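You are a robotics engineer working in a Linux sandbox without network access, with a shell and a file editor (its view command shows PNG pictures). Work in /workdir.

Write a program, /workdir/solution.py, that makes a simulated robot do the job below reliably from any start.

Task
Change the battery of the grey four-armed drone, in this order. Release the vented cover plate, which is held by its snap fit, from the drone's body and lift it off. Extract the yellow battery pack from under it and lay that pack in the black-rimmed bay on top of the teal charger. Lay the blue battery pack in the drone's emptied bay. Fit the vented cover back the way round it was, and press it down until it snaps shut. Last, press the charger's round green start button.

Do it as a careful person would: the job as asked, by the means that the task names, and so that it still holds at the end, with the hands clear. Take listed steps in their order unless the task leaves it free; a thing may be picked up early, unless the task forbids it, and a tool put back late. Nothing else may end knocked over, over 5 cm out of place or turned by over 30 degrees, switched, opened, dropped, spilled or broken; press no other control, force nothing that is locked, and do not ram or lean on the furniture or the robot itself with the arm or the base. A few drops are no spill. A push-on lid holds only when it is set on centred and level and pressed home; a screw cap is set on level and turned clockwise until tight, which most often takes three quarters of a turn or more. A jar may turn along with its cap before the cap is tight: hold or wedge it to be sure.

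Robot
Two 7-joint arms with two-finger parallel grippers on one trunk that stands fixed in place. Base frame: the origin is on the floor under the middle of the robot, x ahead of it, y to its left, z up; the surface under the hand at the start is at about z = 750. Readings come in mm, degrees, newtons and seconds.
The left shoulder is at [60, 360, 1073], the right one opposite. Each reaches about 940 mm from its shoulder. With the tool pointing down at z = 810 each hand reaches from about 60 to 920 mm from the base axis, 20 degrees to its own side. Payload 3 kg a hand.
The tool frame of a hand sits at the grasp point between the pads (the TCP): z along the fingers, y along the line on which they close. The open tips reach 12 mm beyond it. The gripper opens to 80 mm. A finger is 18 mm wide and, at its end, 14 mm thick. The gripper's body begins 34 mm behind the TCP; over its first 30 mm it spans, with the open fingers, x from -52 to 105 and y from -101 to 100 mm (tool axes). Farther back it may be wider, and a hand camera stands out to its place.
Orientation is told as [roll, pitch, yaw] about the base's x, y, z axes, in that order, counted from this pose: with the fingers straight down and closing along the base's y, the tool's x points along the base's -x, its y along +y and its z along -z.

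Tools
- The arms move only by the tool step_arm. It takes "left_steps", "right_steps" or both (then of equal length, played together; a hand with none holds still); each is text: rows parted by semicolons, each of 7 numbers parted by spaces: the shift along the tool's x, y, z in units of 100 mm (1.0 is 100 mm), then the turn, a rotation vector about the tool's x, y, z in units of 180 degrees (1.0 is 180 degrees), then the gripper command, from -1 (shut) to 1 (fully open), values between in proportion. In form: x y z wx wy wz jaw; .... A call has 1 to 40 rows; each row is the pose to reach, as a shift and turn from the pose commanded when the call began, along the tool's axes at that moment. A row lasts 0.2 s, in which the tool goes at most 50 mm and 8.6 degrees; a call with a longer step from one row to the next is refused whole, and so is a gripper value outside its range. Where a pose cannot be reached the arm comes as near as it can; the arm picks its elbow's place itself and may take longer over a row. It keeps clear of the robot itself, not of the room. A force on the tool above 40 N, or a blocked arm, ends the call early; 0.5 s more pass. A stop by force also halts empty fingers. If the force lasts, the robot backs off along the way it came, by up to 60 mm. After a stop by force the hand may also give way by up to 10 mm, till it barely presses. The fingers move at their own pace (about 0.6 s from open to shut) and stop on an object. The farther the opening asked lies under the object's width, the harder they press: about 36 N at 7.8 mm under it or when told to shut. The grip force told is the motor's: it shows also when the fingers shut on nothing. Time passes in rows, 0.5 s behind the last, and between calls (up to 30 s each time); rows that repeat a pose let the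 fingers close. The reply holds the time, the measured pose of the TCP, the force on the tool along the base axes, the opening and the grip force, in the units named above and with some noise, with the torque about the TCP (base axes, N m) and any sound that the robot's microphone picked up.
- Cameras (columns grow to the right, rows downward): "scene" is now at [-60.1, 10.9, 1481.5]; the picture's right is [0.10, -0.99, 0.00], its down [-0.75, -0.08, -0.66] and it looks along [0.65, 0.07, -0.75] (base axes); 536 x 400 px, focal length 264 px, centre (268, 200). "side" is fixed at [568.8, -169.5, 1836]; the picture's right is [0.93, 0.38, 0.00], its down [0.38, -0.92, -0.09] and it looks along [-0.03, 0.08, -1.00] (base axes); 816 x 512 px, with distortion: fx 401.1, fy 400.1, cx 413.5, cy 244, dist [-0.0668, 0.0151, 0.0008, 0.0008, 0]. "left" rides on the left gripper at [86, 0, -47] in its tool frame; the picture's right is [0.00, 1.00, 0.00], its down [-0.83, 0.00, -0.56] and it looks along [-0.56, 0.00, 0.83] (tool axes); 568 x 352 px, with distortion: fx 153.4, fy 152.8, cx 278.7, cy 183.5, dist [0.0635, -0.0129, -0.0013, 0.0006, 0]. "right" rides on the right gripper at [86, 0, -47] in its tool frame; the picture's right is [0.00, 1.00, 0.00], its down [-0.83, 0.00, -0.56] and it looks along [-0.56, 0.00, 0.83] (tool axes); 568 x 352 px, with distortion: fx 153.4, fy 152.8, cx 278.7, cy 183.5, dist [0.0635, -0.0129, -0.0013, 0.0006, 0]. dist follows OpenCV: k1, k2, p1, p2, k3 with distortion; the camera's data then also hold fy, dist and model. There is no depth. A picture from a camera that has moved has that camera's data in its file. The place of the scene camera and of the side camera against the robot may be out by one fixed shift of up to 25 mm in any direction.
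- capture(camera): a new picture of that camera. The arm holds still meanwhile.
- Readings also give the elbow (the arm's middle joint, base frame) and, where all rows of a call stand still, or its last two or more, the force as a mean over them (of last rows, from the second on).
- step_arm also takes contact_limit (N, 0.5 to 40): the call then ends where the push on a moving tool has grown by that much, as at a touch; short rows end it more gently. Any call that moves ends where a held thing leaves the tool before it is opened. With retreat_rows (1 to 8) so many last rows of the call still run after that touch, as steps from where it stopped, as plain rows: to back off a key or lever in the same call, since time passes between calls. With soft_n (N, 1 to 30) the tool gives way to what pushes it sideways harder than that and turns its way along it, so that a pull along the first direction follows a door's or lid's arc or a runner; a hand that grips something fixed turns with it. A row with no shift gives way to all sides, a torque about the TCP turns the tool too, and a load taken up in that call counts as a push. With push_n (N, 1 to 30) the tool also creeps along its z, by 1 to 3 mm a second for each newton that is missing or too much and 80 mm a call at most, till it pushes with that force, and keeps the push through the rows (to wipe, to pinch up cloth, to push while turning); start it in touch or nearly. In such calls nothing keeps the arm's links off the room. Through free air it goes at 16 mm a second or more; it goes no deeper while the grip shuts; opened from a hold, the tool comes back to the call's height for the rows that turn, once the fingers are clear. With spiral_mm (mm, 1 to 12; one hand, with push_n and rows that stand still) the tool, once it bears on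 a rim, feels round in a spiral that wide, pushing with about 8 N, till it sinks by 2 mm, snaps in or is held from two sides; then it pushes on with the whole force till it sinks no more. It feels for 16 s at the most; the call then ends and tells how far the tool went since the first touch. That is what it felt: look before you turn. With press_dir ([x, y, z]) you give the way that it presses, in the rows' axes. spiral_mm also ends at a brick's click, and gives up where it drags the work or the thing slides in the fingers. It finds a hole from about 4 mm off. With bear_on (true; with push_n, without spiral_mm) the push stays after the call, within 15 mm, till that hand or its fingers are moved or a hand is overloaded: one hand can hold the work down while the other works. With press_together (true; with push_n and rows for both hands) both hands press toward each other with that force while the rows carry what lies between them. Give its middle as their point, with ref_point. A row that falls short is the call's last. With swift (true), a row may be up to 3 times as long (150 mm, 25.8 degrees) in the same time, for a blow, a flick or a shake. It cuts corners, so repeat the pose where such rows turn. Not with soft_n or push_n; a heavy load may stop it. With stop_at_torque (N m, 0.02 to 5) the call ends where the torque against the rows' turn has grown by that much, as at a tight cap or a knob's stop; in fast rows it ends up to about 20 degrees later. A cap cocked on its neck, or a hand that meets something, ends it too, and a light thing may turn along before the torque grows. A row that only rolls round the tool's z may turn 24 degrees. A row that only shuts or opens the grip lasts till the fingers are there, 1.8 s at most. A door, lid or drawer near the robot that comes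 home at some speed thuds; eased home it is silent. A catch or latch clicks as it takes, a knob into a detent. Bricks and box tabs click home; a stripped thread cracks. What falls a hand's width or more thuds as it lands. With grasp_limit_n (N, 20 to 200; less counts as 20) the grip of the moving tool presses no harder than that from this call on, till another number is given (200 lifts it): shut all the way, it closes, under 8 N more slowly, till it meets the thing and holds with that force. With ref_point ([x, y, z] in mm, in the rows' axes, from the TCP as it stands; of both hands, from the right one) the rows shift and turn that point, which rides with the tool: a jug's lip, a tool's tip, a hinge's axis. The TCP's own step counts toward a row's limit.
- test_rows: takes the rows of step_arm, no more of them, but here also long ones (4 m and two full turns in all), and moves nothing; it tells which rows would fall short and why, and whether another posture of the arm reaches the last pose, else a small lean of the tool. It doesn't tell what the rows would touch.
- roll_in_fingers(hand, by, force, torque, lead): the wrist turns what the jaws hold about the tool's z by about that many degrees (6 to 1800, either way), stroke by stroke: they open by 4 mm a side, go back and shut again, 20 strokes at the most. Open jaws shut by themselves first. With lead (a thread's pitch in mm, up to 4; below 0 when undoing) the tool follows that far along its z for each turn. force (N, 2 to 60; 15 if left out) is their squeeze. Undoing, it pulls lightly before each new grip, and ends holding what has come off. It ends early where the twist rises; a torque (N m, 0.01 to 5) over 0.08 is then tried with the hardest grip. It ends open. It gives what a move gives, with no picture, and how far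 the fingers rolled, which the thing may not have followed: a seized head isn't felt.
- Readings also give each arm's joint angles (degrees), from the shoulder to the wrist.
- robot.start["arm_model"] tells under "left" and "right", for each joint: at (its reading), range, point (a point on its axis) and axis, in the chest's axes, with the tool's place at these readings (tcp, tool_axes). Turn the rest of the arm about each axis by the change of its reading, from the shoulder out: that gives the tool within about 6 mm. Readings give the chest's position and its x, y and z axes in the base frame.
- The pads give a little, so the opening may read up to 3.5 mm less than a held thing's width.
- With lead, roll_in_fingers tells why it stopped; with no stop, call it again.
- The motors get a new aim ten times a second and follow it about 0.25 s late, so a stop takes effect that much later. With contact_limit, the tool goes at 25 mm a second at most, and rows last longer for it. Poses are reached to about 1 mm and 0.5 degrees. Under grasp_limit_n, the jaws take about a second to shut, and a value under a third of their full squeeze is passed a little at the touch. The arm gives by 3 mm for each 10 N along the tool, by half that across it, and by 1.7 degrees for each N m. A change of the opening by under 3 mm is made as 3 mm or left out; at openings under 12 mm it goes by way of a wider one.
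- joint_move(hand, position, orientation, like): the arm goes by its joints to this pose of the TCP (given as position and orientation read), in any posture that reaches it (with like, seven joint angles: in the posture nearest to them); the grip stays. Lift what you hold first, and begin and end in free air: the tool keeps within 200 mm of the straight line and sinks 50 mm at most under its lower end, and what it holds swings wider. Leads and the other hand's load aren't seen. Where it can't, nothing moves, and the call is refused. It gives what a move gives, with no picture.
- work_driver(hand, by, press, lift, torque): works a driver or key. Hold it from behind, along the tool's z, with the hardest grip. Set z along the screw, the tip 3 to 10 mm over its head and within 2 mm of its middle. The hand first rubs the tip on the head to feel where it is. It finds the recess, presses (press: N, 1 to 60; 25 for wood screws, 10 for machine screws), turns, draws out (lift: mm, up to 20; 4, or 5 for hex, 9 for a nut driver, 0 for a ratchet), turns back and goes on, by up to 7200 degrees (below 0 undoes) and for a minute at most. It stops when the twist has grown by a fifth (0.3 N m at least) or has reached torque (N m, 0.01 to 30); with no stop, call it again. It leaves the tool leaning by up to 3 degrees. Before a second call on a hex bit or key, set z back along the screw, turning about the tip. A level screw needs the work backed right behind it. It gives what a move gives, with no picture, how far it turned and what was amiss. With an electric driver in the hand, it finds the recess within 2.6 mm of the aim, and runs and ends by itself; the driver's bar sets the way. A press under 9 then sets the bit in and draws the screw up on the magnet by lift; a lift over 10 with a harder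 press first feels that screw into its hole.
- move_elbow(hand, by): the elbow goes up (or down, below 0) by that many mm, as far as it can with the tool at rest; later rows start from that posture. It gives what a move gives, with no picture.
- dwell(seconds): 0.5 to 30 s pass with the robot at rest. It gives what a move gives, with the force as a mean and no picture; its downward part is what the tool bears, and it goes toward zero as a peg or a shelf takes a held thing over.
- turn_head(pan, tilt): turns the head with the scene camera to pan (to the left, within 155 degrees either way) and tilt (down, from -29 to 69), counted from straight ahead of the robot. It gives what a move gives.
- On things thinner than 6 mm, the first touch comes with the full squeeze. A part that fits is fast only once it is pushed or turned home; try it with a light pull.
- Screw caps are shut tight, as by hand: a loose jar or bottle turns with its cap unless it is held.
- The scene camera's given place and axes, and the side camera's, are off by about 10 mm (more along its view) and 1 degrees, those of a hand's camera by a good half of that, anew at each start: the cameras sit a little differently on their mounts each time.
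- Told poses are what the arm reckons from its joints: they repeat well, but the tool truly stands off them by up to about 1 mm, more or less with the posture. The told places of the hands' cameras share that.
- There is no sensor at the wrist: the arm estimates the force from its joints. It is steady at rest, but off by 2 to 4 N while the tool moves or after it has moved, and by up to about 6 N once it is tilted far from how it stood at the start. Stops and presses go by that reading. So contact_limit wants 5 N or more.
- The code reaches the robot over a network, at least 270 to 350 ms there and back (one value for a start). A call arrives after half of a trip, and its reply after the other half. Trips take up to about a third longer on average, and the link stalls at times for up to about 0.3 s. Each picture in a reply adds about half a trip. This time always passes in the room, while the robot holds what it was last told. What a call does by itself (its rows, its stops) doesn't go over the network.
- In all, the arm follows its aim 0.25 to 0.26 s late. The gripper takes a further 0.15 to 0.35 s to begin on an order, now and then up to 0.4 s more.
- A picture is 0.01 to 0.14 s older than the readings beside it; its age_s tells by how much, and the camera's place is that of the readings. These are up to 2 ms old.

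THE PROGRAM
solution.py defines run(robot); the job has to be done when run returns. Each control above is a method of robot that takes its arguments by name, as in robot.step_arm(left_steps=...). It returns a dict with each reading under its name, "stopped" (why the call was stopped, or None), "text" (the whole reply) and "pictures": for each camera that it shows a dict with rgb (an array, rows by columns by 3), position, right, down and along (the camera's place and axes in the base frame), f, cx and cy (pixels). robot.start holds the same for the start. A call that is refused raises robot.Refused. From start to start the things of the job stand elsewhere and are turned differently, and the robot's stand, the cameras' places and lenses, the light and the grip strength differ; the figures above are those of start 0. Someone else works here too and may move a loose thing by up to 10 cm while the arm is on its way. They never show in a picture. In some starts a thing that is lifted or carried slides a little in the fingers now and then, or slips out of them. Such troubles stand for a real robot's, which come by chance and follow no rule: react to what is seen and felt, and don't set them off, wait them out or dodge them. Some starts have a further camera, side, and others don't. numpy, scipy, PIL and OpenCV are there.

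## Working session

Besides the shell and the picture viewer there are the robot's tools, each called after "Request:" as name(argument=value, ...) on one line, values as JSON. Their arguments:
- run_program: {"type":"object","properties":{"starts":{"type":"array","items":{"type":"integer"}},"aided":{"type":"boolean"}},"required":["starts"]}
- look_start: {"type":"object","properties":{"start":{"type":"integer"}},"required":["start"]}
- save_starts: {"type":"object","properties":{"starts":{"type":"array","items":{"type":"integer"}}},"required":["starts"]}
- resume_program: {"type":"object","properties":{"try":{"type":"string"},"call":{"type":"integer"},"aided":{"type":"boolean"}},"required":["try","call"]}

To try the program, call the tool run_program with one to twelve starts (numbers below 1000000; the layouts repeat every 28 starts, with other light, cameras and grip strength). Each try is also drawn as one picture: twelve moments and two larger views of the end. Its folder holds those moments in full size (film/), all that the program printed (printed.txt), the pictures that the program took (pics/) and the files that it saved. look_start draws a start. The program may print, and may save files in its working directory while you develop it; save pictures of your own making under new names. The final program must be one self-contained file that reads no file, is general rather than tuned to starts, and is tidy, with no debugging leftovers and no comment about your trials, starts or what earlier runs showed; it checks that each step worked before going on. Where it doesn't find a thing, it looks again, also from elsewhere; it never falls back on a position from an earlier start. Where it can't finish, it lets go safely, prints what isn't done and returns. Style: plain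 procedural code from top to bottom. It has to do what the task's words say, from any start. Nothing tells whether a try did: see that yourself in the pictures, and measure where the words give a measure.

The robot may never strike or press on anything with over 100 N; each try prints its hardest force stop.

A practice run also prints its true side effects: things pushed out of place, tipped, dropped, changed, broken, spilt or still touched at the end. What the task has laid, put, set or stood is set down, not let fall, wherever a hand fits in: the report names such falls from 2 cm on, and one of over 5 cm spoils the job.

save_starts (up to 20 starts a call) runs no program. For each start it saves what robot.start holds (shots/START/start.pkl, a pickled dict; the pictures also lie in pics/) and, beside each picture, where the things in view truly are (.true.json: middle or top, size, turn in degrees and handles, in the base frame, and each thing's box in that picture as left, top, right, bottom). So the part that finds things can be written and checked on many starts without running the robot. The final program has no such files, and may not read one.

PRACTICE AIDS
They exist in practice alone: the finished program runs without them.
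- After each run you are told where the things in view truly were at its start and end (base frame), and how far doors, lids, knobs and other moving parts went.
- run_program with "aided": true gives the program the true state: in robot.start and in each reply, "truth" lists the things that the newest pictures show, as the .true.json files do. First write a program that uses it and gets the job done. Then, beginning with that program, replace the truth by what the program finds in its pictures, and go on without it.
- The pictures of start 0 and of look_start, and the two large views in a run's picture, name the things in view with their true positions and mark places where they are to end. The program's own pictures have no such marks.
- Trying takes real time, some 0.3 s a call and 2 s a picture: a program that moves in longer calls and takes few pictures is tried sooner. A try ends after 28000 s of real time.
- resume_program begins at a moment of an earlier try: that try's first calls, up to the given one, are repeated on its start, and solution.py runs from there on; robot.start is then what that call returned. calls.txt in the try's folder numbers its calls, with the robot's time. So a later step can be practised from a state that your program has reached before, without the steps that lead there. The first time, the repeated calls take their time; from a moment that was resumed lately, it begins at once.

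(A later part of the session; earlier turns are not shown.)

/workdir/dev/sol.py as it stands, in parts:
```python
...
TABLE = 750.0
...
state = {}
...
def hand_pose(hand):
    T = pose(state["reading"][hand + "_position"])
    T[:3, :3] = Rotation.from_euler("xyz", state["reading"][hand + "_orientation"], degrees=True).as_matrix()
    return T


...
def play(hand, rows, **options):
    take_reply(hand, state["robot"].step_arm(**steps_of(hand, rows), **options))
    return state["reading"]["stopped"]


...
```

Request:
run_program(starts=[1,4], aided=true)

```text
start 1: the program ran to its end; ended at 172 s after 114 calls; force stops 0; side effects: none; picture: runs/017_start1/film.png
truly, at the start (base frame, mm): drone frame middle [415.0, 187.0, 780.0], turned -90.0 degrees; yellow battery pack middle [415.0, 169.0, 790.0], turned -90.0 degrees; charger bay top [862.0, -344.0, 780.0], turned -90.0 degrees; blue battery pack middle [413.0, -232.0, 760.0], turned -125.0 degrees; drone battery bay top [415.0, 169.0, 753.0], turned -102.0 degrees; charger start button middle [796.0, -420.0, 782.0], slid to -0.0 (shut 0.0, open 2.0); vented cover middle [419.0, 171.0, 796.0], turned -90.0 degrees; space key middle [615.0, 167.0, 755.0], slid to -0.0 (shut 0.0, open 1.0); left alt key middle [612.0, 237.0, 755.0], slid to -0.0 (shut 0.0, open 1.0); letter v key middle [632.0, 196.0, 756.0], slid to -0.0 (shut 0.0, open 1.0); letter c key middle [631.0, 214.0, 756.0], slid to -0.0 (shut 0.0, open 1.0); letter b key middle [632.0, 177.0, 756.0], slid to -0.0 (shut 0.0, open 1.0); function key middle [611.0, 262.0, 755.0], slid to -0.0 (shut 0.0, open 1.0); letter x key middle [630.0, 233.0, 756.0], slid to -0.0 (shut 0.0, open 1.0); letter n key middle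 [633.0, 159.0, 756.0], slid to -0.0 (shut 0.0, open 1.0); letter z key middle [629.0, 251.0, 756.0], slid to -0.0 (shut 0.0, open 1.0)
truly, at the end (base frame, mm): drone frame middle [411.0, 188.0, 780.0], turned -89.0 degrees; yellow battery pack middle [522.0, -317.0, 760.0], turned -91.0 degrees; charger bay top [862.0, -344.0, 780.0], turned -90.0 degrees; blue battery pack middle [413.0, -232.0, 760.0], turned -125.0 degrees; drone battery bay top [411.0, 170.0, 753.0], turned -101.0 degrees; charger start button middle [796.0, -420.0, 782.0], slid to -0.0 (shut 0.0, open 2.0); vented cover middle [433.0, 398.0, 758.0], turned -92.0 degrees; brushless motor middle [548.0, -332.0, 762.0], turned -70.0 degrees; brushless motor middle [562.0, -381.0, 762.0], turned -25.0 degrees; brushless motor middle [599.0, -334.0, 762.0], turned 60.0 degrees; spare drone shell middle [471.0, 490.0, 765.0], turned -90.0 degrees; brushless motor middle [581.0, -426.0, 762.0], turned -170.0 degrees; plastic spatula middle [328.0, 522.0, 761.0], turned 91.0 degrees; nylon belt pouch middle [576.0, 436.0, 766.0], turned -56.0 degrees; orange propeller middle [555.0, -475.0, 753.0], turned -62.0 degrees; small screwdriver middle [415.0, 526.0, 754.0], turned -103.0 degrees
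truly, parts that move: charger start button slides from 0 (shut) to 2 (open) mm: -0 at the start, -0 to -0 on the way, -0 at the end; space key slides from 0 (shut) to 1 (open) mm: -0 at the start, -0 to -0 on the way, -0 at the end; left alt key slides from 0 (shut) to 1 (open) mm: -0 at the start, -0 to -0 on the way, -0 at the end; letter v key slides from 0 (shut) to 1 (open) mm: -0 at the start, -0 to -0 on the way, -0 at the end; letter c key slides from 0 (shut) to 1 (open) mm: -0 at the start, -0 to -0 on the way, -0 at the end; letter b key slides from 0 (shut) to 1 (open) mm: -0 at the start, -0 to -0 on the way, -0 at the end; function key slides from 0 (shut) to 1 (open) mm: -0 at the start, -0 to -0 on the way, -0 at the end; letter x key slides from 0 (shut) to 1 (open) mm: -0 at the start, -0 to -0 on the way, -0 at the end
Trying to release the cover: the cover didn't come loose.
Trying to lay the yellow pack in the charger: the right arm finds no way there.
Trying to lay the yellow pack in the charger: the right arm finds no way there.
Trying to lay the yellow pack in the charger: the right arm finds no way there.
Trying to lay the yellow pack in the charger: the right arm finds no way there.
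Trying to lay the yellow pack in the charger: the right arm finds no way there.
Not done: lay the yellow pack in the charger; lay the blue pack in the drone; snap the cover back on; press the start button.

start 4: the program ran to its end; ended at 238 s after 142 calls; force stops 1, the hardest at 40 N; side effects: none; picture: runs/017_start4/film.png
truly, at the start (base frame, mm): drone frame middle [415.0, 137.0, 780.0], turned -90.0 degrees; yellow battery pack middle [415.0, 119.0, 790.0], turned -90.0 degrees; charger bay top [862.0, -394.0, 780.0], turned -90.0 degrees; blue battery pack middle [286.0, -154.0, 760.0], turned 27.0 degrees; drone battery bay top [415.0, 119.0, 753.0], turned -102.0 degrees; charger start button middle [796.0, -470.0, 782.0], slid to -0.0 (shut 0.0, open 2.0); vented cover middle [419.0, 120.0, 796.0], turned -90.0 degrees; left alt key middle [612.0, 186.0, 755.0], slid to -0.0 (shut 0.0, open 1.0); space key middle [615.0, 117.0, 755.0], slid to -0.0 (shut 0.0, open 1.0); letter c key middle [631.0, 164.0, 756.0], slid to -0.0 (shut 0.0, open 1.0); letter v key middle [632.0, 146.0, 756.0], slid to -0.0 (shut 0.0, open 1.0); letter x key middle [630.0, 183.0, 756.0], slid to -0.0 (shut 0.0, open 1.0); function key middle [611.0, 212.0, 755.0], slid to -0.0 (shut 0.0, open 1.0); letter b key middle [632.0, 127.0, 756.0], slid to -0.0 (shut 0.0, open 1.0); letter z key middle [629.0, 201.0, 756.0], slid to -0.0 (shut 0.0, open 1.0); letter n key middle [633.0, 109.0, 756.0], slid to -0.0 (shut 0.0, open 1.0)
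truly, at the end (base frame, mm): drone frame middle [413.0, 137.0, 780.0], turned -90.0 degrees; yellow battery pack middle [862.0, -395.0, 790.0], turned -89.0 degrees; charger bay top [863.0, -394.0, 780.0], turned -90.0 degrees; blue battery pack middle [413.0, 120.0, 763.0], turned -102.0 degrees; drone battery bay top [413.0, 119.0, 753.0], turned -102.0 degrees; charger start button middle [797.0, -471.0, 782.0], slid to -0.0 (shut 0.0, open 2.0); brushless motor middle [548.0, -382.0, 762.0], turned -70.0 degrees; brushless motor middle [562.0, -431.0, 762.0], turned -25.0 degrees; brushless motor middle [599.0, -384.0, 762.0], turned 60.0 degrees; brushless motor middle [581.0, -476.0, 762.0], turned -170.0 degrees; orange propeller middle [555.0, -525.0, 753.0], turned -62.0 degrees; steel parts dish middle [688.0, -450.0, 771.0], turned -90.0 degrees; insulating tape middle [682.0, -275.0, 759.0], turned -90.0 degrees; printed socket block middle [448.0, 465.0, 767.0], turned -90.0 degrees; red printed clip middle [480.0, 435.0, 763.0], turned -90.0 degrees; spare drone shell middle [472.0, 439.0, 765.0], turned -90.0 degrees
truly, parts that move: charger start button slides from 0 (shut) to 2 (open) mm: -0 at the start, -0 to 1.9 on the way, -0 at the end; left alt key slides from 0 (shut) to 1 (open) mm: -0 at the start, -0 to -0 on the way, -0 at the end; space key slides from 0 (shut) to 1 (open) mm: -0 at the start, -0 to -0 on the way, -0 at the end; letter c key slides from 0 (shut) to 1 (open) mm: -0 at the start, -0 to -0 on the way, -0 at the end; letter v key slides from 0 (shut) to 1 (open) mm: -0 at the start, -0 to -0 on the way, -0 at the end; letter x key slides from 0 (shut) to 1 (open) mm: -0 at the start, -0 to -0 on the way, -0 at the end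; function key slides from 0 (shut) to 1 (open) mm: -0 at the start, -0 to -0 on the way, -0 at the end; letter b key slides from 0 (shut) to 1 (open) mm: -0 at the start, -0 to -0 on the way, -0 at the end
The battery is changed and the charger started.
```

```bash
cd /workdir/runs; sed -n '/== release/,$p' 017_start1/notes.txt | cut -c1-200 | head -95
```

```text
== release the cover @30
31 59s step_ left [405.7, 117.0, 841.2] [0.0, 0.2, -100.0] F[-1.0, 1.0, -1.5] o79.9 j[18, 7, 15, 152, -5, 21, -60]  
33 60s step_ left [407.0, 141.7, 836.7] [0.1, -0.4, -100.5] F[0.3, -1.4, 0.1] o79.9 j[16, 6, 15, 154, -4, 19, -65]  
34 capture left #10 yellow [415, 169, 790] -90 t0 blue ba[413, -232, 760] -125 t0 drone b[415, 169, 753] -102 tNone vented [419, 171, 796] -90 t0
    recognise(cover) -> 1.57 [ 415.   168.5  804.6   -0.1   -0.1 -102.4]  0.6s
35 64s step_ right [482.9, -149.5, 875.7] [0.3, 0.0, 99.8] F[0.0, -0.5, 1.5] o55.9 j[-33, 14, 57, 141, -23, 32, -56]  
37 66s step_ right [537.7, 73.4, 833.0] [0.1, -13.9, 142.3] F[0.3, -0.7, -0.3] o55.9 j[-5, 53, 51, 101, -34, 50, -84]  
38 67s step_ left [406.5, 141.1, 816.1] [-0.1, 0.2, -101.0] F[-0.2, -1.3, 0.3] o79.9 j[17, 10, 12, 153, -8, 16, -62]  
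39 68s step_ left [407.7, 141.4, 816.1] [0.0, -0.3, -101.0] F[-0.7, -1.0, -0.7] o79.9 j[17, 10, 13, 153, -7, 16, -63]  
40 70s step_ left [407.1, 141.6, 798.0] [-0.1, 0.2, -101.0] F[-0.1, -1.2, 0.5] o79.9 j[19, 14, 10, 152, -11, 13, -60]  
41 72s step_ left [407.2, 142.2, 797.9] [0.0, 0.2, -101.0] F[-0.4, -3.4, -0.5] o69.6 j[19, 14, 10, 153, -11, 13, -60]  
42 76s step_ right [526.5, 80.5, 777.7] [-0.1, -14.2, 142.7] F[0.5, -0.1, -0.3] o55.9 j[-1, 57, 47, 100, -36, 45, -83]  stopped in row 6 (right hand): the force on the tool changed by as muc
43 78s step_ right [526.7, 81.0, 777.9] [0.1, -13.9, 142.4] F[1.8, -2.3, 0.7] o31.9 j[-1, 57, 47, 100, -36, 45, -83]  
44 81s step_ left [407.2, 142.0, 812.6] [-0.2, 0.3, -100.8] F[-3.6, 0.2, -4.3] o68.2 j[17, 11, 12, 153, -9, 16, -61]  
45 83s step_ left [407.5, 141.7, 802.7] [1.7, -0.2, -101.3] F[-6.7, 1.0, 7.8] o67.9 j[19, 13, 10, 154, -13, 11, -59]  
46 85s step_ left [407.8, 141.6, 800.5] [0.8, -0.1, -101.1] F[-2.3, 0.6, 2.9] o79.9 j[19, 13, 10, 153, -12, 12, -59]  
47 87s step_ right [526.9, 81.1, 776.7] [0.2, -14.1, 142.6] F[2.1, -2.6, -2.1] o55.9 j[-1, 57, 47, 99, -36, 45, -83]  
48 88s step_ right [539.3, 71.9, 846.1] [-0.1, -13.8, 142.7] F[0.9, 0.5, -0.5] o55.9 j[-6, 51, 52, 101, -32, 51, -85]  
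49 90s step_ right [484.7, -150.0, 874.4] [0.0, -0.1, 99.9] F[0.1, 0.2, 0.5] o55.9 j[-32, 14, 55, 141, -23, 31, -57]  
!! the cover didn't come loose
== release the cover @49
50 92s step_ left [407.3, 142.0, 798.9] [0.1, 0.1, -101.3] F[1.6, -0.3, -0.7] o79.9 j[18, 13, 10, 153, -11, 13, -60]  
51 94s step_ left [407.5, 142.2, 831.5] [0.1, 0.1, -101.2] F[0.4, -0.4, -1.5] o79.9 j[16, 7, 14, 154, -6, 18, -64]  
53 95s step_ left [407.4, 140.7, 837.2] [0.2, 0.1, -101.3] F[-0.5, -1.1, -2.4] o79.9 j[16, 6, 15, 154, -5, 19, -65]  
54 capture left #11 yellow [413, 170, 790] -89 t0 blue ba[413, -232, 760] -125 t0 drone b[413, 170, 753] -102 tNone vented [417, 171, 796] -89 t0
    recognise(cover) -> 1.58 [ 413.   168.9  804.8   -0.1   -0.1 -101.8]  0.4s
55 98s step_ right [485.1, -149.6, 874.9] [0.0, 0.1, 100.2] F[0.4, 0.3, 0.6] o55.9 j[-31, 14, 55, 141, -23, 32, -57]  
57 101s step_ right [537.1, 74.5, 835.4] [-0.1, -14.0, 143.0] F[0.1, 0.4, 0.8] o55.9 j[-5, 52, 51, 101, -33, 50, -85]  
58 102s step_ left [404.8, 143.0, 816.6] [-0.3, 0.1, -100.0] F[0.2, -1.3, -0.3] o79.9 j[16, 10, 13, 154, -8, 16, -61]  
59 103s step_ left [405.4, 141.5, 815.9] [0.1, -0.2, -100.4] F[0.9, 0.5, -1.4] o79.9 j[16, 10, 13, 154, -8, 15, -62]  
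60 105s step_ left [406.1, 141.6, 798.9] [0.1, -0.2, -100.4] F[-0.8, -1.3, -1.2] o79.9 j[18, 13, 11, 153, -11, 13, -59]  
61 107s step_ left [406.1, 141.7, 799.0] [0.1, 0.2, -100.4] F[0.3, -1.8, 2.0] o69.6 j[18, 13, 11, 153, -12, 13, -59] pop 
62 110s step_ right [528.4, 80.2, 790.5] [-0.1, -14.1, 143.0] F[0.4, -0.2, 1.0] o55.9 j[-2, 56, 47, 100, -35, 46, -84]  stopped in row 7 (right hand): the force on the tool changed by as muc
63 113s step_ right [528.3, 81.1, 790.8] [0.0, -14.5, 142.9] F[1.8, -2.5, 0.8] o31.7 j[-2, 56, 47, 100, -35, 46, -84]  
64 116s step_ left [406.7, 141.8, 814.8] [0.1, 0.2, -100.4] F[-0.5, -1.1, -2.4] o69.6 j[17, 10, 13, 153, -9, 16, -61]  
65 118s step_ right [527.0, 81.9, 790.7] [0.0, -14.1, 143.1] F[1.1, -0.5, 0.4] o55.7 j[-1, 56, 47, 100, -35, 46, -84]  
66 119s step_ right [540.7, 71.8, 858.7] [0.0, -14.1, 143.0] F[-0.5, 0.5, -1.1] o55.7 j[-6, 50, 52, 100, -31, 52, -86]  
67 121s step_ right [483.2, -149.3, 874.2] [0.1, -0.2, 99.7] F[0.3, 1.2, 0.1] o55.7 j[-30, 14, 54, 142, -21, 31, -57]  
== lift the cover off @67
68 122s step_ left [406.1, 141.6, 832.6] [0.0, 0.3, -100.4] F[1.1, -1.6, -2.3] o69.6 j[16, 7, 14, 154, -6, 19, -63]  
69 125s step_ left [422.8, 370.9, 832.2] [0.1, 0.3, -100.5] F[0.6, -2.0, -1.2] o69.6 j[-3, 1, 1, 162, -1, 15, -101]  
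== lay the yellow pack in the charger @69
70 127s step_ right [483.0, -148.7, 875.1] [0.2, -0.1, 100.0] F[-0.2, 0.5, 1.2] o45.6 j[-30, 14, 55, 142, -21, 31, -57]  
72 130s step_ right [412.2, 170.5, 839.3] [0.0, 0.2, 77.9] F[0.0, -0.8, 0.6] o45.6 j[21, 41, 38, 105, -35, 45, 0]  
73 capture right #12 yellow [411, 170, 790] -89 t0 blue ba[413, -232, 760] -125 t0 drone b[411, 170, 753] -101 tNone vented [434, 400, 829] -90 t0
    recognise(yellow pack) -> 1.35 [411.3 171.6 800.7  -0.   -0.  -89.1]  0.3s
75 132s step_ right [411.7, 172.3, 841.4] [-0.1, -0.1, 91.4] F[0.0, -0.2, 0.3] o45.6 j[19, 42, 40, 105, -37, 46, -12]  
76 capture right #13 yellow [411, 170, 790] -89 t0 blue ba[413, -232, 760] -125 t0 drone b[411, 170, 753] -101 tNone vented [434, 400, 829] -90 t0
    recognise(yellow pack) -> 1.40 [411.1 171.6 800.7  -0.   -0.  -89.1]  0.2s
77 134s step_ right [410.0, 171.9, 829.3] [0.0, -0.1, 90.8] F[0.5, 0.4, 2.2] o45.6 j[20, 43, 39, 105, -37, 45, -11]  
78 capture right #14 yellow [411, 170, 790] -89 t0 blue ba[413, -232, 760] -125 t0 drone b[411, 170, 753] -101 tNone vented [434, 400, 829] -90 t0
    recognise(yellow pack) -> 1.43 [411.2 171.8 800.7  -0.   -0.  -89.3]  0.2s
79 136s step_ right [412.3, 171.6, 824.2] [-0.1, -0.1, 90.8] F[-0.4, 0.4, 2.3] o45.6 j[20, 43, 39, 105, -38, 44, -11]  
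80 137s step_ right [411.4, 171.8, 824.1] [0.0, 0.4, 90.8] F[0.9, 0.2, 1.2] o45.6 j[20, 43, 38, 104, -38, 45, -10]  
81 138s step_ right [410.8, 171.8, 801.9] [0.0, -0.1, 90.8] F[-0.3, 0.5, 2.1] o45.6 j[21, 46, 37, 104, -39, 43, -10]  
82 140s step_ right [410.7, 171.7, 801.9] [0.0, -0.1, 90.8] F[-0.2, 0.2, 2.1] o25.4 j[21, 46, 37, 104, -39, 43, -10]  
83 142s step_ right [410.2, 172.1, 831.4] [0.0, -0.1, 90.8] F[-0.5, 0.7, -1.3] o25.4 j[20, 42, 39, 105, -37, 45, -11]  
85 146s step_ right [518.7, -315.1, 832.0] [0.1, 0.0, 89.7] F[-0.2, 1.9, 0.7] o25.4 j[-42, 18, 43, 143, -30, 26, -62]  
86 test right hand would fall short: row 9 (row 9: the arm is stretched; short by 25.0 mm and 0.0 degrees; no clear posture reaches the last pose from here; it does wit
87 REFUSED joint_move it found no way there; nothing moved
88 REFUSED joint_move it found no way there; nothing moved
!! the right arm finds no way there
== lay the yellow pack in the charger @88
90 149s step_ right [521.5, -315.5, 832.1] [0.1, 0.0, 90.2] F[-0.7, 1.3, 0.6] o25.4 j[-42, 19, 43, 142, -30, 26, -63]  
91 test right hand would fall short: row 9 (row 9: the arm is stretched; short by 25.0 mm and 0.0 degrees; no clear posture reaches the last pose from here; it does wit
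92 REFUSED joint_move it found no way there; nothing moved
93 REFUSED joint_move it found no way there; nothing moved
!! the right arm finds no way there
== lay the yellow pack in the charger @93
95 151s step_ right [521.1, -314.6, 831.8] [-0.4, 0.1, 89.7] F[-0.4, -0.4, 0.4] o25.4 j[-41, 18, 42, 143, -30, 25, -62]  
96 test right hand would fall short: row 9 (row 9: the arm is stretched; short by 26.0 mm and 0.0 degrees; no clear posture reaches the last pose from here; it does wit
97 REFUSED joint_move it found no way there; nothing moved
98 REFUSED joint_move it found no way there; nothing moved
!! the right arm finds no way there
== lay the yellow pack in the charger @98
100 154s step_ right [520.6, -315.1, 832.6] [0.3, 0.0, 90.2] F[0.2, 0.2, -1.0] o25.4 j[-42, 18, 43, 142, -29, 26, -63]  
101 test right hand would fall short: row 9 (row 9: the arm is stretched; short by 25.0 mm and 0.0 degrees; no clear posture reaches the last pose from here; it does wit
102 REFUSED joint_move it found no way there; nothing moved
103 REFUSED joint_move it found no way there; nothing moved
!! the right arm finds no way there
== lay the yellow pack in the charger @103
105 156s step_ right [521.3, -315.1, 831.5] [-0.2, 0.0, 89.8] F[0.5, -0.5, 0.0] o25.4 j[-41, 19, 42, 143, -30, 25, -62]  
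106 test right hand would fall short: row 9 (row 9: the arm is stretched; short by 25.0 mm and 0.0 degrees; no clear posture reaches the last pose from here; it does wit
107 REFUSED joint_move it found no way there; nothing moved
108 REFUSED joint_move it found no way there; nothing moved
!! the right arm finds no way there
109 160s step_ right [521.6, -315.5, 786.9] [-0.2, 0.0, 89.7] F[0.0, 0.3, 1.2] o25.4 j[-34, 26, 33, 140, -40, 21, -55]  stopped in row 11 (right hand): the force on the tool changed by as mu
110 162s step_ right [521.2, -315.3, 786.8] [-0.3, 0.0, 89.7] F[0.4, 0.2, 0.9] o37.4 j[-34, 26, 33, 140, -40, 21, -54]  
111 164s step_ right [521.4, -315.1, 862.2] [-0.3, 0.0, 89.8] F[-0.2, 0.9, -0.2] o37.4 j[-46, 13, 49, 144, -21, 28, -68]  
112 167s step_ left [422.6, 371.1, 785.9] [0.1, 0.2, -100.4] F[1.1, -1.2, -1.3] o69.4 j[-3, 12, 0, 161, -3, 6, -99]  stopped in row 12 (left hand): the force on the tool changed by as muc
113 169s step_ left [422.8, 371.1, 785.9] [0.1, 0.3, -100.4] F[1.5, -1.2, -2.4] o79.9 j[-3, 12, 0, 161, -3, 6, -99]  
114 171s step_ left [422.6, 370.7, 862.2] [0.1, 0.3, -100.4] F[0.3, -1.9, -0.9] o79.9 j[-3, -5, 2, 163, 0, 21, -101]  
```

```bash
cd /workdir/runs; sed -n '/== release/,$p' 017_start4/notes.txt | cut -c1-200 | grep -v "^.* step_ .*F.* $" | head -70; grep -n "stopped" 017_start4/notes.txt | cut -c1-220
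```

```text
== release the cover @30
34 capture left #10 yellow [415, 119, 790] -90 t0 blue ba[286, -154, 760] 27 t0 drone b[415, 119, 753] -102 tNone vented [419, 120, 796] -90 t0
    recognise(cover) -> 1.62 [ 414.6  120.   804.     0.1   -0.  -102. ]  0.7s
== lift the cover off @46
== lay the yellow pack in the charger @48
52 capture right #11 yellow [413, 120, 790] -90 t0 blue ba[286, -154, 760] 27 t0 drone b[413, 120, 753] -102 tNone vented [438, 346, 829] -91 t0
    recognise(yellow pack) -> 1.21 [413.6 119.3 799.9  -0.   -0.  -89.9]  0.2s
55 capture right #12 yellow [413, 120, 790] -90 t0 blue ba[286, -154, 760] 27 t0 drone b[413, 120, 753] -102 tNone vented [438, 346, 829] -91 t0
    recognise(yellow pack) -> 1.43 [413.5 119.2 799.9  -0.   -0.  -90.1]  0.2s
57 capture right #13 yellow [413, 120, 790] -90 t0 blue ba[286, -154, 760] 27 t0 drone b[413, 120, 753] -102 tNone vented [438, 346, 829] -91 t0
    recognise(yellow pack) -> 1.43 [413.6 119.5 799.9  -0.   -0.  -90.1]  0.2s
66 capture right #14 yellow [799, -315, 845] -90 t0 blue ba[286, -154, 760] 27 t0 drone b[413, 120, 753] -102 tNone vented [438, 346, 829] -91 t0
    recognise(charger) -> 1.42 [ 861.4 -393.7  780.3   -0.    -0.1  -90.2]  2.4s
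69 capture right #15 yellow [832, -354, 845] -90 t0 blue ba[286, -154, 760] 27 t0 drone b[413, 120, 753] -102 tNone vented [438, 346, 829] -91 t0
    recognise(charger) -> 1.55 [ 861.8 -394.1  779.4    0.    -0.1  -90. ]  0.3s
    pack_in_hand() -> [  -0.4   -0.    -1.9   -0.4    0.8 -179.7]  0.2s
71 capture right #16 yellow [862, -394, 820] -90 t1 blue ba[286, -154, 760] 27 t0 drone b[413, 120, 753] -102 tNone vented [438, 346, 829] -91 t0
    recognise(charger) -> 1.50 [ 861.8 -394.2  778.9    0.1   -0.3  -90. ]  0.4s
    pack_in_hand() -> [  -0.4   -0.1   -1.2   -0.4    0.6 -179.7]  0.3s
74 132s step_ right [861.5, -393.8, 801.5] [-0.6, 0.8, 89.9] F[0.5, -0.9, 0.2] o25.4 j[-13, 77, 31, 37, -33, 69, -83]  stopped in row 7 (right hand): the force on the tool changed by as muc
79 capture right #17 yellow [861, -395, 790] -90 t0 blue ba[286, -154, 760] 27 t0 drone b[413, 120, 753] -102 tNone vented [438, 346, 829] -91 t0
    recognise(charger) -> 1.38 [ 861.8 -393.9  778.     0.1   -0.2  -90. ]  0.5s
    recognise(yellow pack) -> 1.39 [ 861.7 -394.3  799.9   -0.    -0.   -90. ]  0.2s
== lay the blue pack in the drone @81
83 capture scene #18 yellow [861, -395, 790] -90 t0 blue ba[286, -154, 760] 27 t0 drone b[413, 120, 753] -102 tNone vented [438, 346, 829] -91 t0
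    spot(blue pack) -> [ 276. -150.  770.    0.    0.   30.]  1.9s
86 capture right #19 yellow [861, -395, 790] -90 t0 blue ba[286, -154, 760] 27 t0 drone b[413, 120, 753] -102 tNone vented [438, 346, 829] -91 t0
    recognise(blue pack) -> 1.15 [ 286.5 -154.8  769.9   -0.    -0.    27.6]  0.3s
88 capture right #20 yellow [861, -395, 790] -90 t0 blue ba[286, -154, 760] 27 t0 drone b[413, 120, 753] -102 tNone vented [438, 346, 829] -91 t0
    recognise(blue pack) -> 1.27 [ 286.  -154.8  769.9    0.    -0.    27.3]  0.2s
98 capture right #21 yellow [861, -395, 790] -90 t0 blue ba[421, 144, 832] -102 t0 drone b[413, 120, 753] -102 tNone vented [438, 346, 829] -91 t0
    recognise(drone) -> 1.69 [ 413.4  119.2  804.    -0.     0.1 -101.8]  0.5s
    pack_in_hand() -> [ -0.1  -0.1  -1.8  -0.2  -0.  179.6]  0.2s
100 capture right #22 yellow [861, -395, 790] -90 t0 blue ba[414, 119, 813] -102 t1 drone b[413, 120, 753] -102 tNone vented [438, 346, 829] -91 t0
    recognise(drone) -> 1.32 [ 413.4  118.7  803.7    0.     0.1 -101.8]  0.8s
    pack_in_hand() -> [ -0.1  -0.6  -1.7  -0.2  -0.4 179.7]  0.3s
103 177s step_ right [412.8, 119.4, 792.3] [0.0, -0.6, 78.3] F[0.0, 0.3, 1.4] o25.4 j[32, 35, 20, 115, -22, 31, -9]  stopped in row 8 (right hand): the force on the tool changed by as muc
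108 capture right #23 yellow [861, -395, 790] -90 t0 blue ba[414, 120, 763] -102 t0 drone b[414, 119, 753] -102 tNone vented [438, 345, 829] -91 t0
    recognise(drone) -> 1.90 [ 413.8  118.9  803.8   -0.     0.1 -101.7]  0.7s
    recognise(blue pack) -> 1.16 [ 413.9  121.3  769.9   -0.     0.  -101.7]  0.3s
== snap the cover back on @108
111 capture right #24 yellow [861, -395, 790] -90 t0 blue ba[414, 120, 763] -102 t0 drone b[414, 119, 753] -102 tNone vented [438, 346, 829] -91 t0
    recognise(drone) -> 1.89 [ 413.8  119.   803.8   -0.     0.1 -101.7]  0.6s
115 capture left #25 yellow [861, -395, 790] -90 t0 blue ba[414, 120, 763] -102 t0 drone b[414, 119, 753] -102 tNone vented [417, 120, 830] -90 t1
    cover_in_hand() -> [-28.2   1.5   5.9  -0.4  -0.1  -2. ]  2.3s
118 capture left #26 yellow [861, -395, 790] -90 t0 blue ba[414, 120, 763] -102 t0 drone b[414, 119, 753] -102 tNone vented [419, 120, 808] -90 t0
    cover_in_hand() -> [-27.8   1.8   5.9  -0.3  -0.   -2. ]  2.2s
119 199s step_ left [407.7, 92.4, 799.4] [0.4, 0.3, -99.6] F[-0.6, -0.1, 1.5] o69.3 j[19, 17, 15, 147, -17, 16, -48]  stopped in row 8 (left hand): the force on the tool changed by as much
124 capture left #27 yellow [861, -395, 790] -90 t0 blue ba[413, 120, 763] -102 t0 drone b[413, 119, 753] -102 tNone vented [418, 120, 797] -90 t0
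    recognise(cover) -> 1.58 [ 413.3  119.8  805.5   -0.1    0.1 -101.6]  0.4s
127 211s step_ left [414.2, 119.2, 816.8] [-0.1, 0.1, -101.5] F[-1.4, 0.7, 0.6] o0.0 j[13, 12, 18, 150, -12, 18, -58] snap stopped in row 8 (left hand): the force on the tool changed by as much
== press the start button @131
133 test right hand would fall short: row 25, 26 (row 25: joint 2, 7 at its end (1 is at the shoulder); short by 3.0 mm and 20.0 degrees; another posture of the arm reac
134 225s joint right [522.2, -373.6, 898.0] [0.1, -0.3, -88.0] F[0.9, 0.7, -0.5] o0.0 j[-5, 2, 4, 144, 0, 32, 87]  
137 capture right #28 yellow [861, -395, 790] -90 t0 blue ba[413, 120, 763] -102 t0 drone b[413, 119, 753] -102 tNone
    recognise(charger) -> 1.49 [ 862.  -394.9  779.1    0.    -0.2  -89.9]  0.2s
139 233s step_ right [796.7, -470.4, 794.8] [0.2, -0.3, -87.9] F[2.1, -0.3, 2.5] o10.1 j[-6, 55, -2, 73, 2, 50, 78] click, click, click, click stopped in row 11 (right hand): the force on the tool pas
75:74 132s step_ right [861.5, -393.8, 801.5] [-0.6, 0.8, 89.9] F[0.5, -0.9, 0.2] o25.4 j[-13, 77, 31, 37, -33, 69, -83]  stopped in row 7 (right hand): the force on the tool changed by as muc
109:103 177s step_ right [412.8, 119.4, 792.3] [0.0, -0.6, 78.3] F[0.0, 0.3, 1.4] o25.4 j[32, 35, 20, 115, -22, 31, -9]  stopped in row 8 (right hand): the force on the tool changed by as muc
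128:119 199s step_ left [407.7, 92.4, 799.4] [0.4, 0.3, -99.6] F[-0.6, -0.1, 1.5] o69.3 j[19, 17, 15, 147, -17, 16, -48]  stopped in row 8 (left hand): the force on the tool changed by as much
136:127 211s step_ left [414.2, 119.2, 816.8] [-0.1, 0.1, -101.5] F[-1.4, 0.7, 0.6] o0.0 j[13, 12, 18, 150, -12, 18, -58] snap stopped in row 8 (left hand): the force on the tool changed by as much
148:139 233s step_ right [796.7, -470.4, 794.8] [0.2, -0.3, -87.9] F[2.1, -0.3, 2.5] o10.1 j[-6, 55, -2, 73, 2, 50, 78] click, click, click, click stopped in row 11 (right hand): the force on the tool passed its limit
```

```bash
cd /workdir/runs; tail -14 017_start4/notes.txt | cut -c1-230; echo; sed -n '/== release/,/== lift/p' 017_start4/notes.txt | cut -c1-200 | tail -9; grep -h "click" 016*/notes.txt 013*/notes.txt | cut -c1-330
```

```text
129 214s step_ left [412.3, 120.4, 832.1] [-0.1, 0.1, -101.5] F[1.5, 1.0, -1.1] o0.0 j[12, 9, 20, 151, -9, 20, -60]  
131 218s step_ left [420.1, 431.0, 999.5] [-0.2, -0.4, -0.1] F[0.3, 0.0, 0.3] o0.0 j[-16, -26, 5, 157, 3, 49, -14]  
== press the start button @131
132 220s step_ right [484.5, -200.4, 874.7] [-0.2, 0.1, 100.0] F[1.6, 0.7, -0.2] o0.0 j[-5, 5, 25, 146, -5, 28, -75]  
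133 test right hand would fall short: row 25, 26 (row 25: joint 2, 7 at its end (1 is at the shoulder); short by 3.0 mm and 20.0 degrees; another posture of the arm reac
134 225s joint right [522.2, -373.6, 898.0] [0.1, -0.3, -88.0] F[0.9, 0.7, -0.5] o0.0 j[-5, 2, 4, 144, 0, 32, 87]  
136 228s step_ right [795.0, -409.5, 857.5] [-0.1, -0.2, -87.9] F[-1.0, 0.9, -0.2] o0.0 j[-2, 48, -1, 77, 1, 54, 83]  
137 capture right #28 yellow [861, -395, 790] -90 t0 blue ba[413, 120, 763] -102 t0 drone b[413, 119, 753] -102 tNone
    recognise(charger) -> 1.49 [ 862.  -394.9  779.1    0.    -0.2  -89.9]  0.2s
138 230s step_ right [796.6, -470.9, 810.2] [0.1, -0.2, -87.9] F[0.7, -0.1, -0.6] o0.0 j[-6, 54, -2, 74, 2, 51, 78]  
139 233s step_ right [796.7, -470.4, 794.8] [0.2, -0.3, -87.9] F[2.1, -0.3, 2.5] o10.1 j[-6, 55, -2, 73, 2, 50, 78] click, click, click, click stopped in row 11 (right hand): the force on the tool passed its limit
140 234s step_ right [795.4, -471.0, 809.5] [0.1, -0.3, -87.9] F[1.3, 0.1, -2.5] o0.0 j[-6, 54, -2, 74, 2, 51, 78] click, click, click 
141 236s step_ right [796.9, -411.7, 859.5] [-0.3, -0.3, -88.1] F[1.5, -0.2, -0.6] o0.0 j[-2, 48, -2, 77, 1, 55, 83]  
142 238s step_ right [520.8, -373.3, 896.3] [0.4, -0.2, -88.0] F[0.9, -0.3, -1.0] o0.0 j[2, 2, -3, 145, 0, 31, 86]  

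39 71s step_ left [407.1, 93.1, 798.0] [-0.1, 0.1, -100.4] F[-0.4, 0.2, 0.0] o80.0 j[19, 17, 15, 147, -15, 16, -51]  
40 73s step_ left [407.2, 92.9, 798.2] [0.3, 0.1, -100.5] F[-0.6, 0.9, 2.5] o69.5 j[19, 17, 14, 147, -16, 15, -50]  
41 76s step_ right [526.5, 30.3, 775.9] [-0.1, -14.2, 142.7] F[1.4, -1.5, 2.1] o56.1 j[-9, 55, 48, 107, -38, 43, -84]  
42 79s step_ right [526.4, 30.0, 776.0] [-0.1, -14.1, 142.7] F[0.3, -2.1, 2.0] o31.9 j[-9, 55, 48, 107, -38, 43, -84]  
43 82s step_ left [406.9, 93.3, 813.0] [0.3, -0.2, -100.6] F[-0.5, 0.9, -1.3] o69.3 j[18, 14, 16, 148, -13, 17, -53] pop 
44 84s step_ right [526.5, 30.1, 776.1] [-0.1, -14.2, 142.7] F[1.4, -0.6, 1.1] o55.9 j[-9, 55, 48, 107, -38, 43, -84]  
45 85s step_ right [539.7, 19.3, 843.7] [-0.1, -14.1, 142.6] F[0.0, 0.2, -1.1] o55.9 j[-14, 49, 54, 108, -33, 49, -87]  
46 88s step_ right [487.1, -199.6, 874.6] [0.0, 0.3, 100.3] F[0.4, -0.9, 0.3] o55.9 j[-43, 12, 61, 145, -22, 30, -63]  
== lift the cover off @46
191.5 right [796.5, -419.1, 795.7] [0.0, 0.4, -88.0] F[1.3, 1.4, 1.9] open 0.0 26 j[-19.6, 56.9, 20.6, 75.2, -21.6, 51.7, 93.7] ['heard: click, click', 'stops so far: 1, the hardest at 41 N', "stopped in row 12 (right hand): the force on the tool changed by as much as was asked; the commanded pose now lies on the row's line, as 
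198.6 right [795.8, -470.1, 795.3] [0.0, -0.1, -87.9] F[0.6, 0.8, 1.5] open 0.0 18 j[8.0, 58.7, -23.5, 73.1, 25.1, 53.1, 67.5] ['heard: click, click', "stopped in row 13 (right hand): the force on the tool changed by as much as was asked; the commanded pose now lies on the row's line, as far along as the tool got"]
197.2 right [746.7, -420.1, 795.1] [0.0, 0.2, -87.9] F[-0.6, -0.9, 3.2] open 0.0 30 j[3.3, 46.4, -9.6, 92.3, 10.6, 42.2, 76.7] ['heard: click, click', "stopped in row 12 (right hand): the force on the tool changed by as much as was asked; the commanded pose now lies on the row's line, as far along as the tool got"]
194.0 right [746.2, -420.2, 795.1] [-0.2, 0.0, -88.1] F[-0.3, -0.3, 3.1] open 0.0 28 j[-138.9, -71.4, 117.5, 87.7, 68.1, 65.1, 51.0] ['heard: click', "stopped in row 13 (right hand): the force on the tool changed by as much as was asked; the commanded pose now lies on the row's line, as far along as the tool got"]
194.8 right [746.2, -469.9, 795.5] [-0.1, 0.3, -87.9] F[0.5, -1.7, 3.4] open 0.0 21 j[-147.4, -66.4, 124.4, 86.6, 60.6, 60.6, 49.3] ['heard: click', "stopped in row 13 (right hand): the force on the tool changed by as much as was asked; the commanded pose now lies on the row's line, as far along as the tool got"]
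```

```bash
cd /workdir/dev; sed -n 40,46p ../runs/017_start1/calls.txt; cat > x1.py <<'E'

def tr(tag):
    r=state['robot'].capture(camera='left'); t={x['name']:x for x in r['truth']}; R=state['reading']
    print(tag,'L',R['left_position'][2],R['left_force'],R['left_opening'],'R',R['right_position'][2],R['right_force'],R.get('heard'),'|',*[(t[n]['tilt'],t[n]['foot_top_z']) for n in ('drone frame','vented cover') if n in t])
def run(robot):
    state.update(robot=robot, reading=robot.start, jaw={"left": 0, "right": 0}, load={}, known={}, sounds="", table=TABLE, mount={c: np.zeros(6) for c in ("left", "right", "scene")})
    G=hand_pose('left'); tr('0')
    if PRESS: play('right',[[0]*6]*6,push_n=PRESS,bear_on=True,press_dir=[-0.24,0,0.97]); tr('press')
    for k in range(8):
        play('left',[[0,0,-.015,0,0,0],[0,0,-.03,0,0,0],[0,0,-.03,0,0,0],[0,0,-.03,0,0,0]]); tr(k)
        if 'pop' in state['sounds']: break
E
cat sol.py x1.py > ../solution.py; echo "PRESS=0" >> ../solution.py
```

```text
40 70.1 s step_arm
41 72.1 s step_arm
42 75.7 s step_arm
43 77.7 s step_arm
44 81.2 s step_arm
45 83.1 s step_arm
46 85.1 s step_arm
```

Request:
resume_program(try="017_start1", call=43, aided=true)

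```text
start 1: the program ran to its end; ended at 83 s after 5 calls; force stops 0; side effects: drone frame is still touched; drone frame/cap is still touched; picture: runs/018_start1/film.png
truly, at the start (base frame, mm): drone frame middle [415.0, 187.0, 780.0], turned -90.0 degrees; yellow battery pack middle [415.0, 169.0, 790.0], turned -90.0 degrees; charger bay top [862.0, -344.0, 780.0], turned -90.0 degrees; blue battery pack middle [413.0, -232.0, 760.0], turned -125.0 degrees; drone battery bay top [415.0, 169.0, 753.0], turned -102.0 degrees; charger start button middle [796.0, -420.0, 782.0], slid to -0.0 (shut 0.0, open 2.0); vented cover middle [419.0, 171.0, 796.0], turned -90.0 degrees; space key middle [615.0, 167.0, 755.0], slid to -0.0 (shut 0.0, open 1.0); left alt key middle [612.0, 237.0, 755.0], slid to -0.0 (shut 0.0, open 1.0); letter v key middle [632.0, 196.0, 756.0], slid to -0.0 (shut 0.0, open 1.0); letter c key middle [631.0, 214.0, 756.0], slid to -0.0 (shut 0.0, open 1.0); letter b key middle [632.0, 177.0, 756.0], slid to -0.0 (shut 0.0, open 1.0); function key middle [611.0, 262.0, 755.0], slid to -0.0 (shut 0.0, open 1.0); letter x key middle [630.0, 233.0, 756.0], slid to -0.0 (shut 0.0, open 1.0); letter n key middle [633.0, 159.0, 756.0], slid to -0.0 (shut 0.0, open 1.0); letter z key middle [629.0, 251.0, 756.0], slid to -0.0 (shut 0.0, open 1.0)
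truly, at the end (base frame, mm): drone frame middle [414.0, 189.0, 785.0], turned -90.0 degrees; yellow battery pack middle [414.0, 171.0, 794.0], turned -90.0 degrees; charger bay top [862.0, -344.0, 780.0], turned -90.0 degrees; blue battery pack middle [413.0, -232.0, 760.0], turned -125.0 degrees; drone battery bay top [413.0, 172.0, 757.0], turned -102.0 degrees; charger start button middle [796.0, -420.0, 782.0], slid to -0.0 (shut 0.0, open 2.0); vented cover middle [418.0, 172.0, 800.0], turned -90.0 degrees; menu key middle [618.0, 73.0, 755.0], slid to -0.0 (shut 0.0, open 1.0); right alt key middle [617.0, 98.0, 755.0], slid to -0.0 (shut 0.0, open 1.0); right control key middle [619.0, 48.0, 755.0], slid to -0.0 (shut 0.0, open 1.0); slash key middle [636.0, 85.0, 756.0], slid to -0.0 (shut 0.0, open 1.0); dot key middle [635.0, 104.0, 756.0], slid to -0.0 (shut 0.0, open 1.0); left arrow key middle [620.0, 18.0, 755.0], slid to -0.0 (shut 0.0, open 1.0); right shift key middle [637.0, 55.0, 756.0], slid to -0.0 (shut 0.0, open 1.0); comma key middle [634.0, 122.0, 756.0], slid to -0.0 (shut 0.0, open 1.0); letter m key middle [634.0, 141.0, 756.0], slid to -0.0 (shut 0.0, open 1.0)
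truly, parts that move: charger start button slides from 0 (shut) to 2 (open) mm: -0 at the start, -0 to -0 on the way, -0 at the end; space key slides from 0 (shut) to 1 (open) mm: -0 at the start, -0 to -0 on the way, -0 at the end; left alt key slides from 0 (shut) to 1 (open) mm: -0 at the start, -0 to -0 on the way, -0 at the end; letter v key slides from 0 (shut) to 1 (open) mm: -0 at the start, -0 to -0 on the way, -0 at the end; letter c key slides from 0 (shut) to 1 (open) mm: -0 at the start, -0 to -0 on the way, -0 at the end; letter b key slides from 0 (shut) to 1 (open) mm: -0 at the start, -0 to -0 on the way, -0 at the end; function key slides from 0 (shut) to 1 (open) mm: -0 at the start, -0 to -0 on the way, -0 at the end; letter x key slides from 0 (shut) to 1 (open) mm: -0 at the start, -0 to -0 on the way, -0 at the end
0 L 798.2 [-0.3, 0.9, 0.0] 69.8 R 778.0 [1.8, -2.3, 0.7] None | (0, [750.0, 811.0]) (0, [787.0, 804.0])
0 L 799.8 [-0.7, 1.5, -4.9] 69.8 R 778.9 [1.3, -1.0, 3.0] None | (0, [751.0, 813.0]) (0, [789.0, 806.0])
1 L 801.8 [1.4, 0.2, -9.2] 69.8 R 780.0 [0.8, -1.0, 4.9] pop | (1, [751.0, 818.0]) (0, [791.0, 809.0])
```

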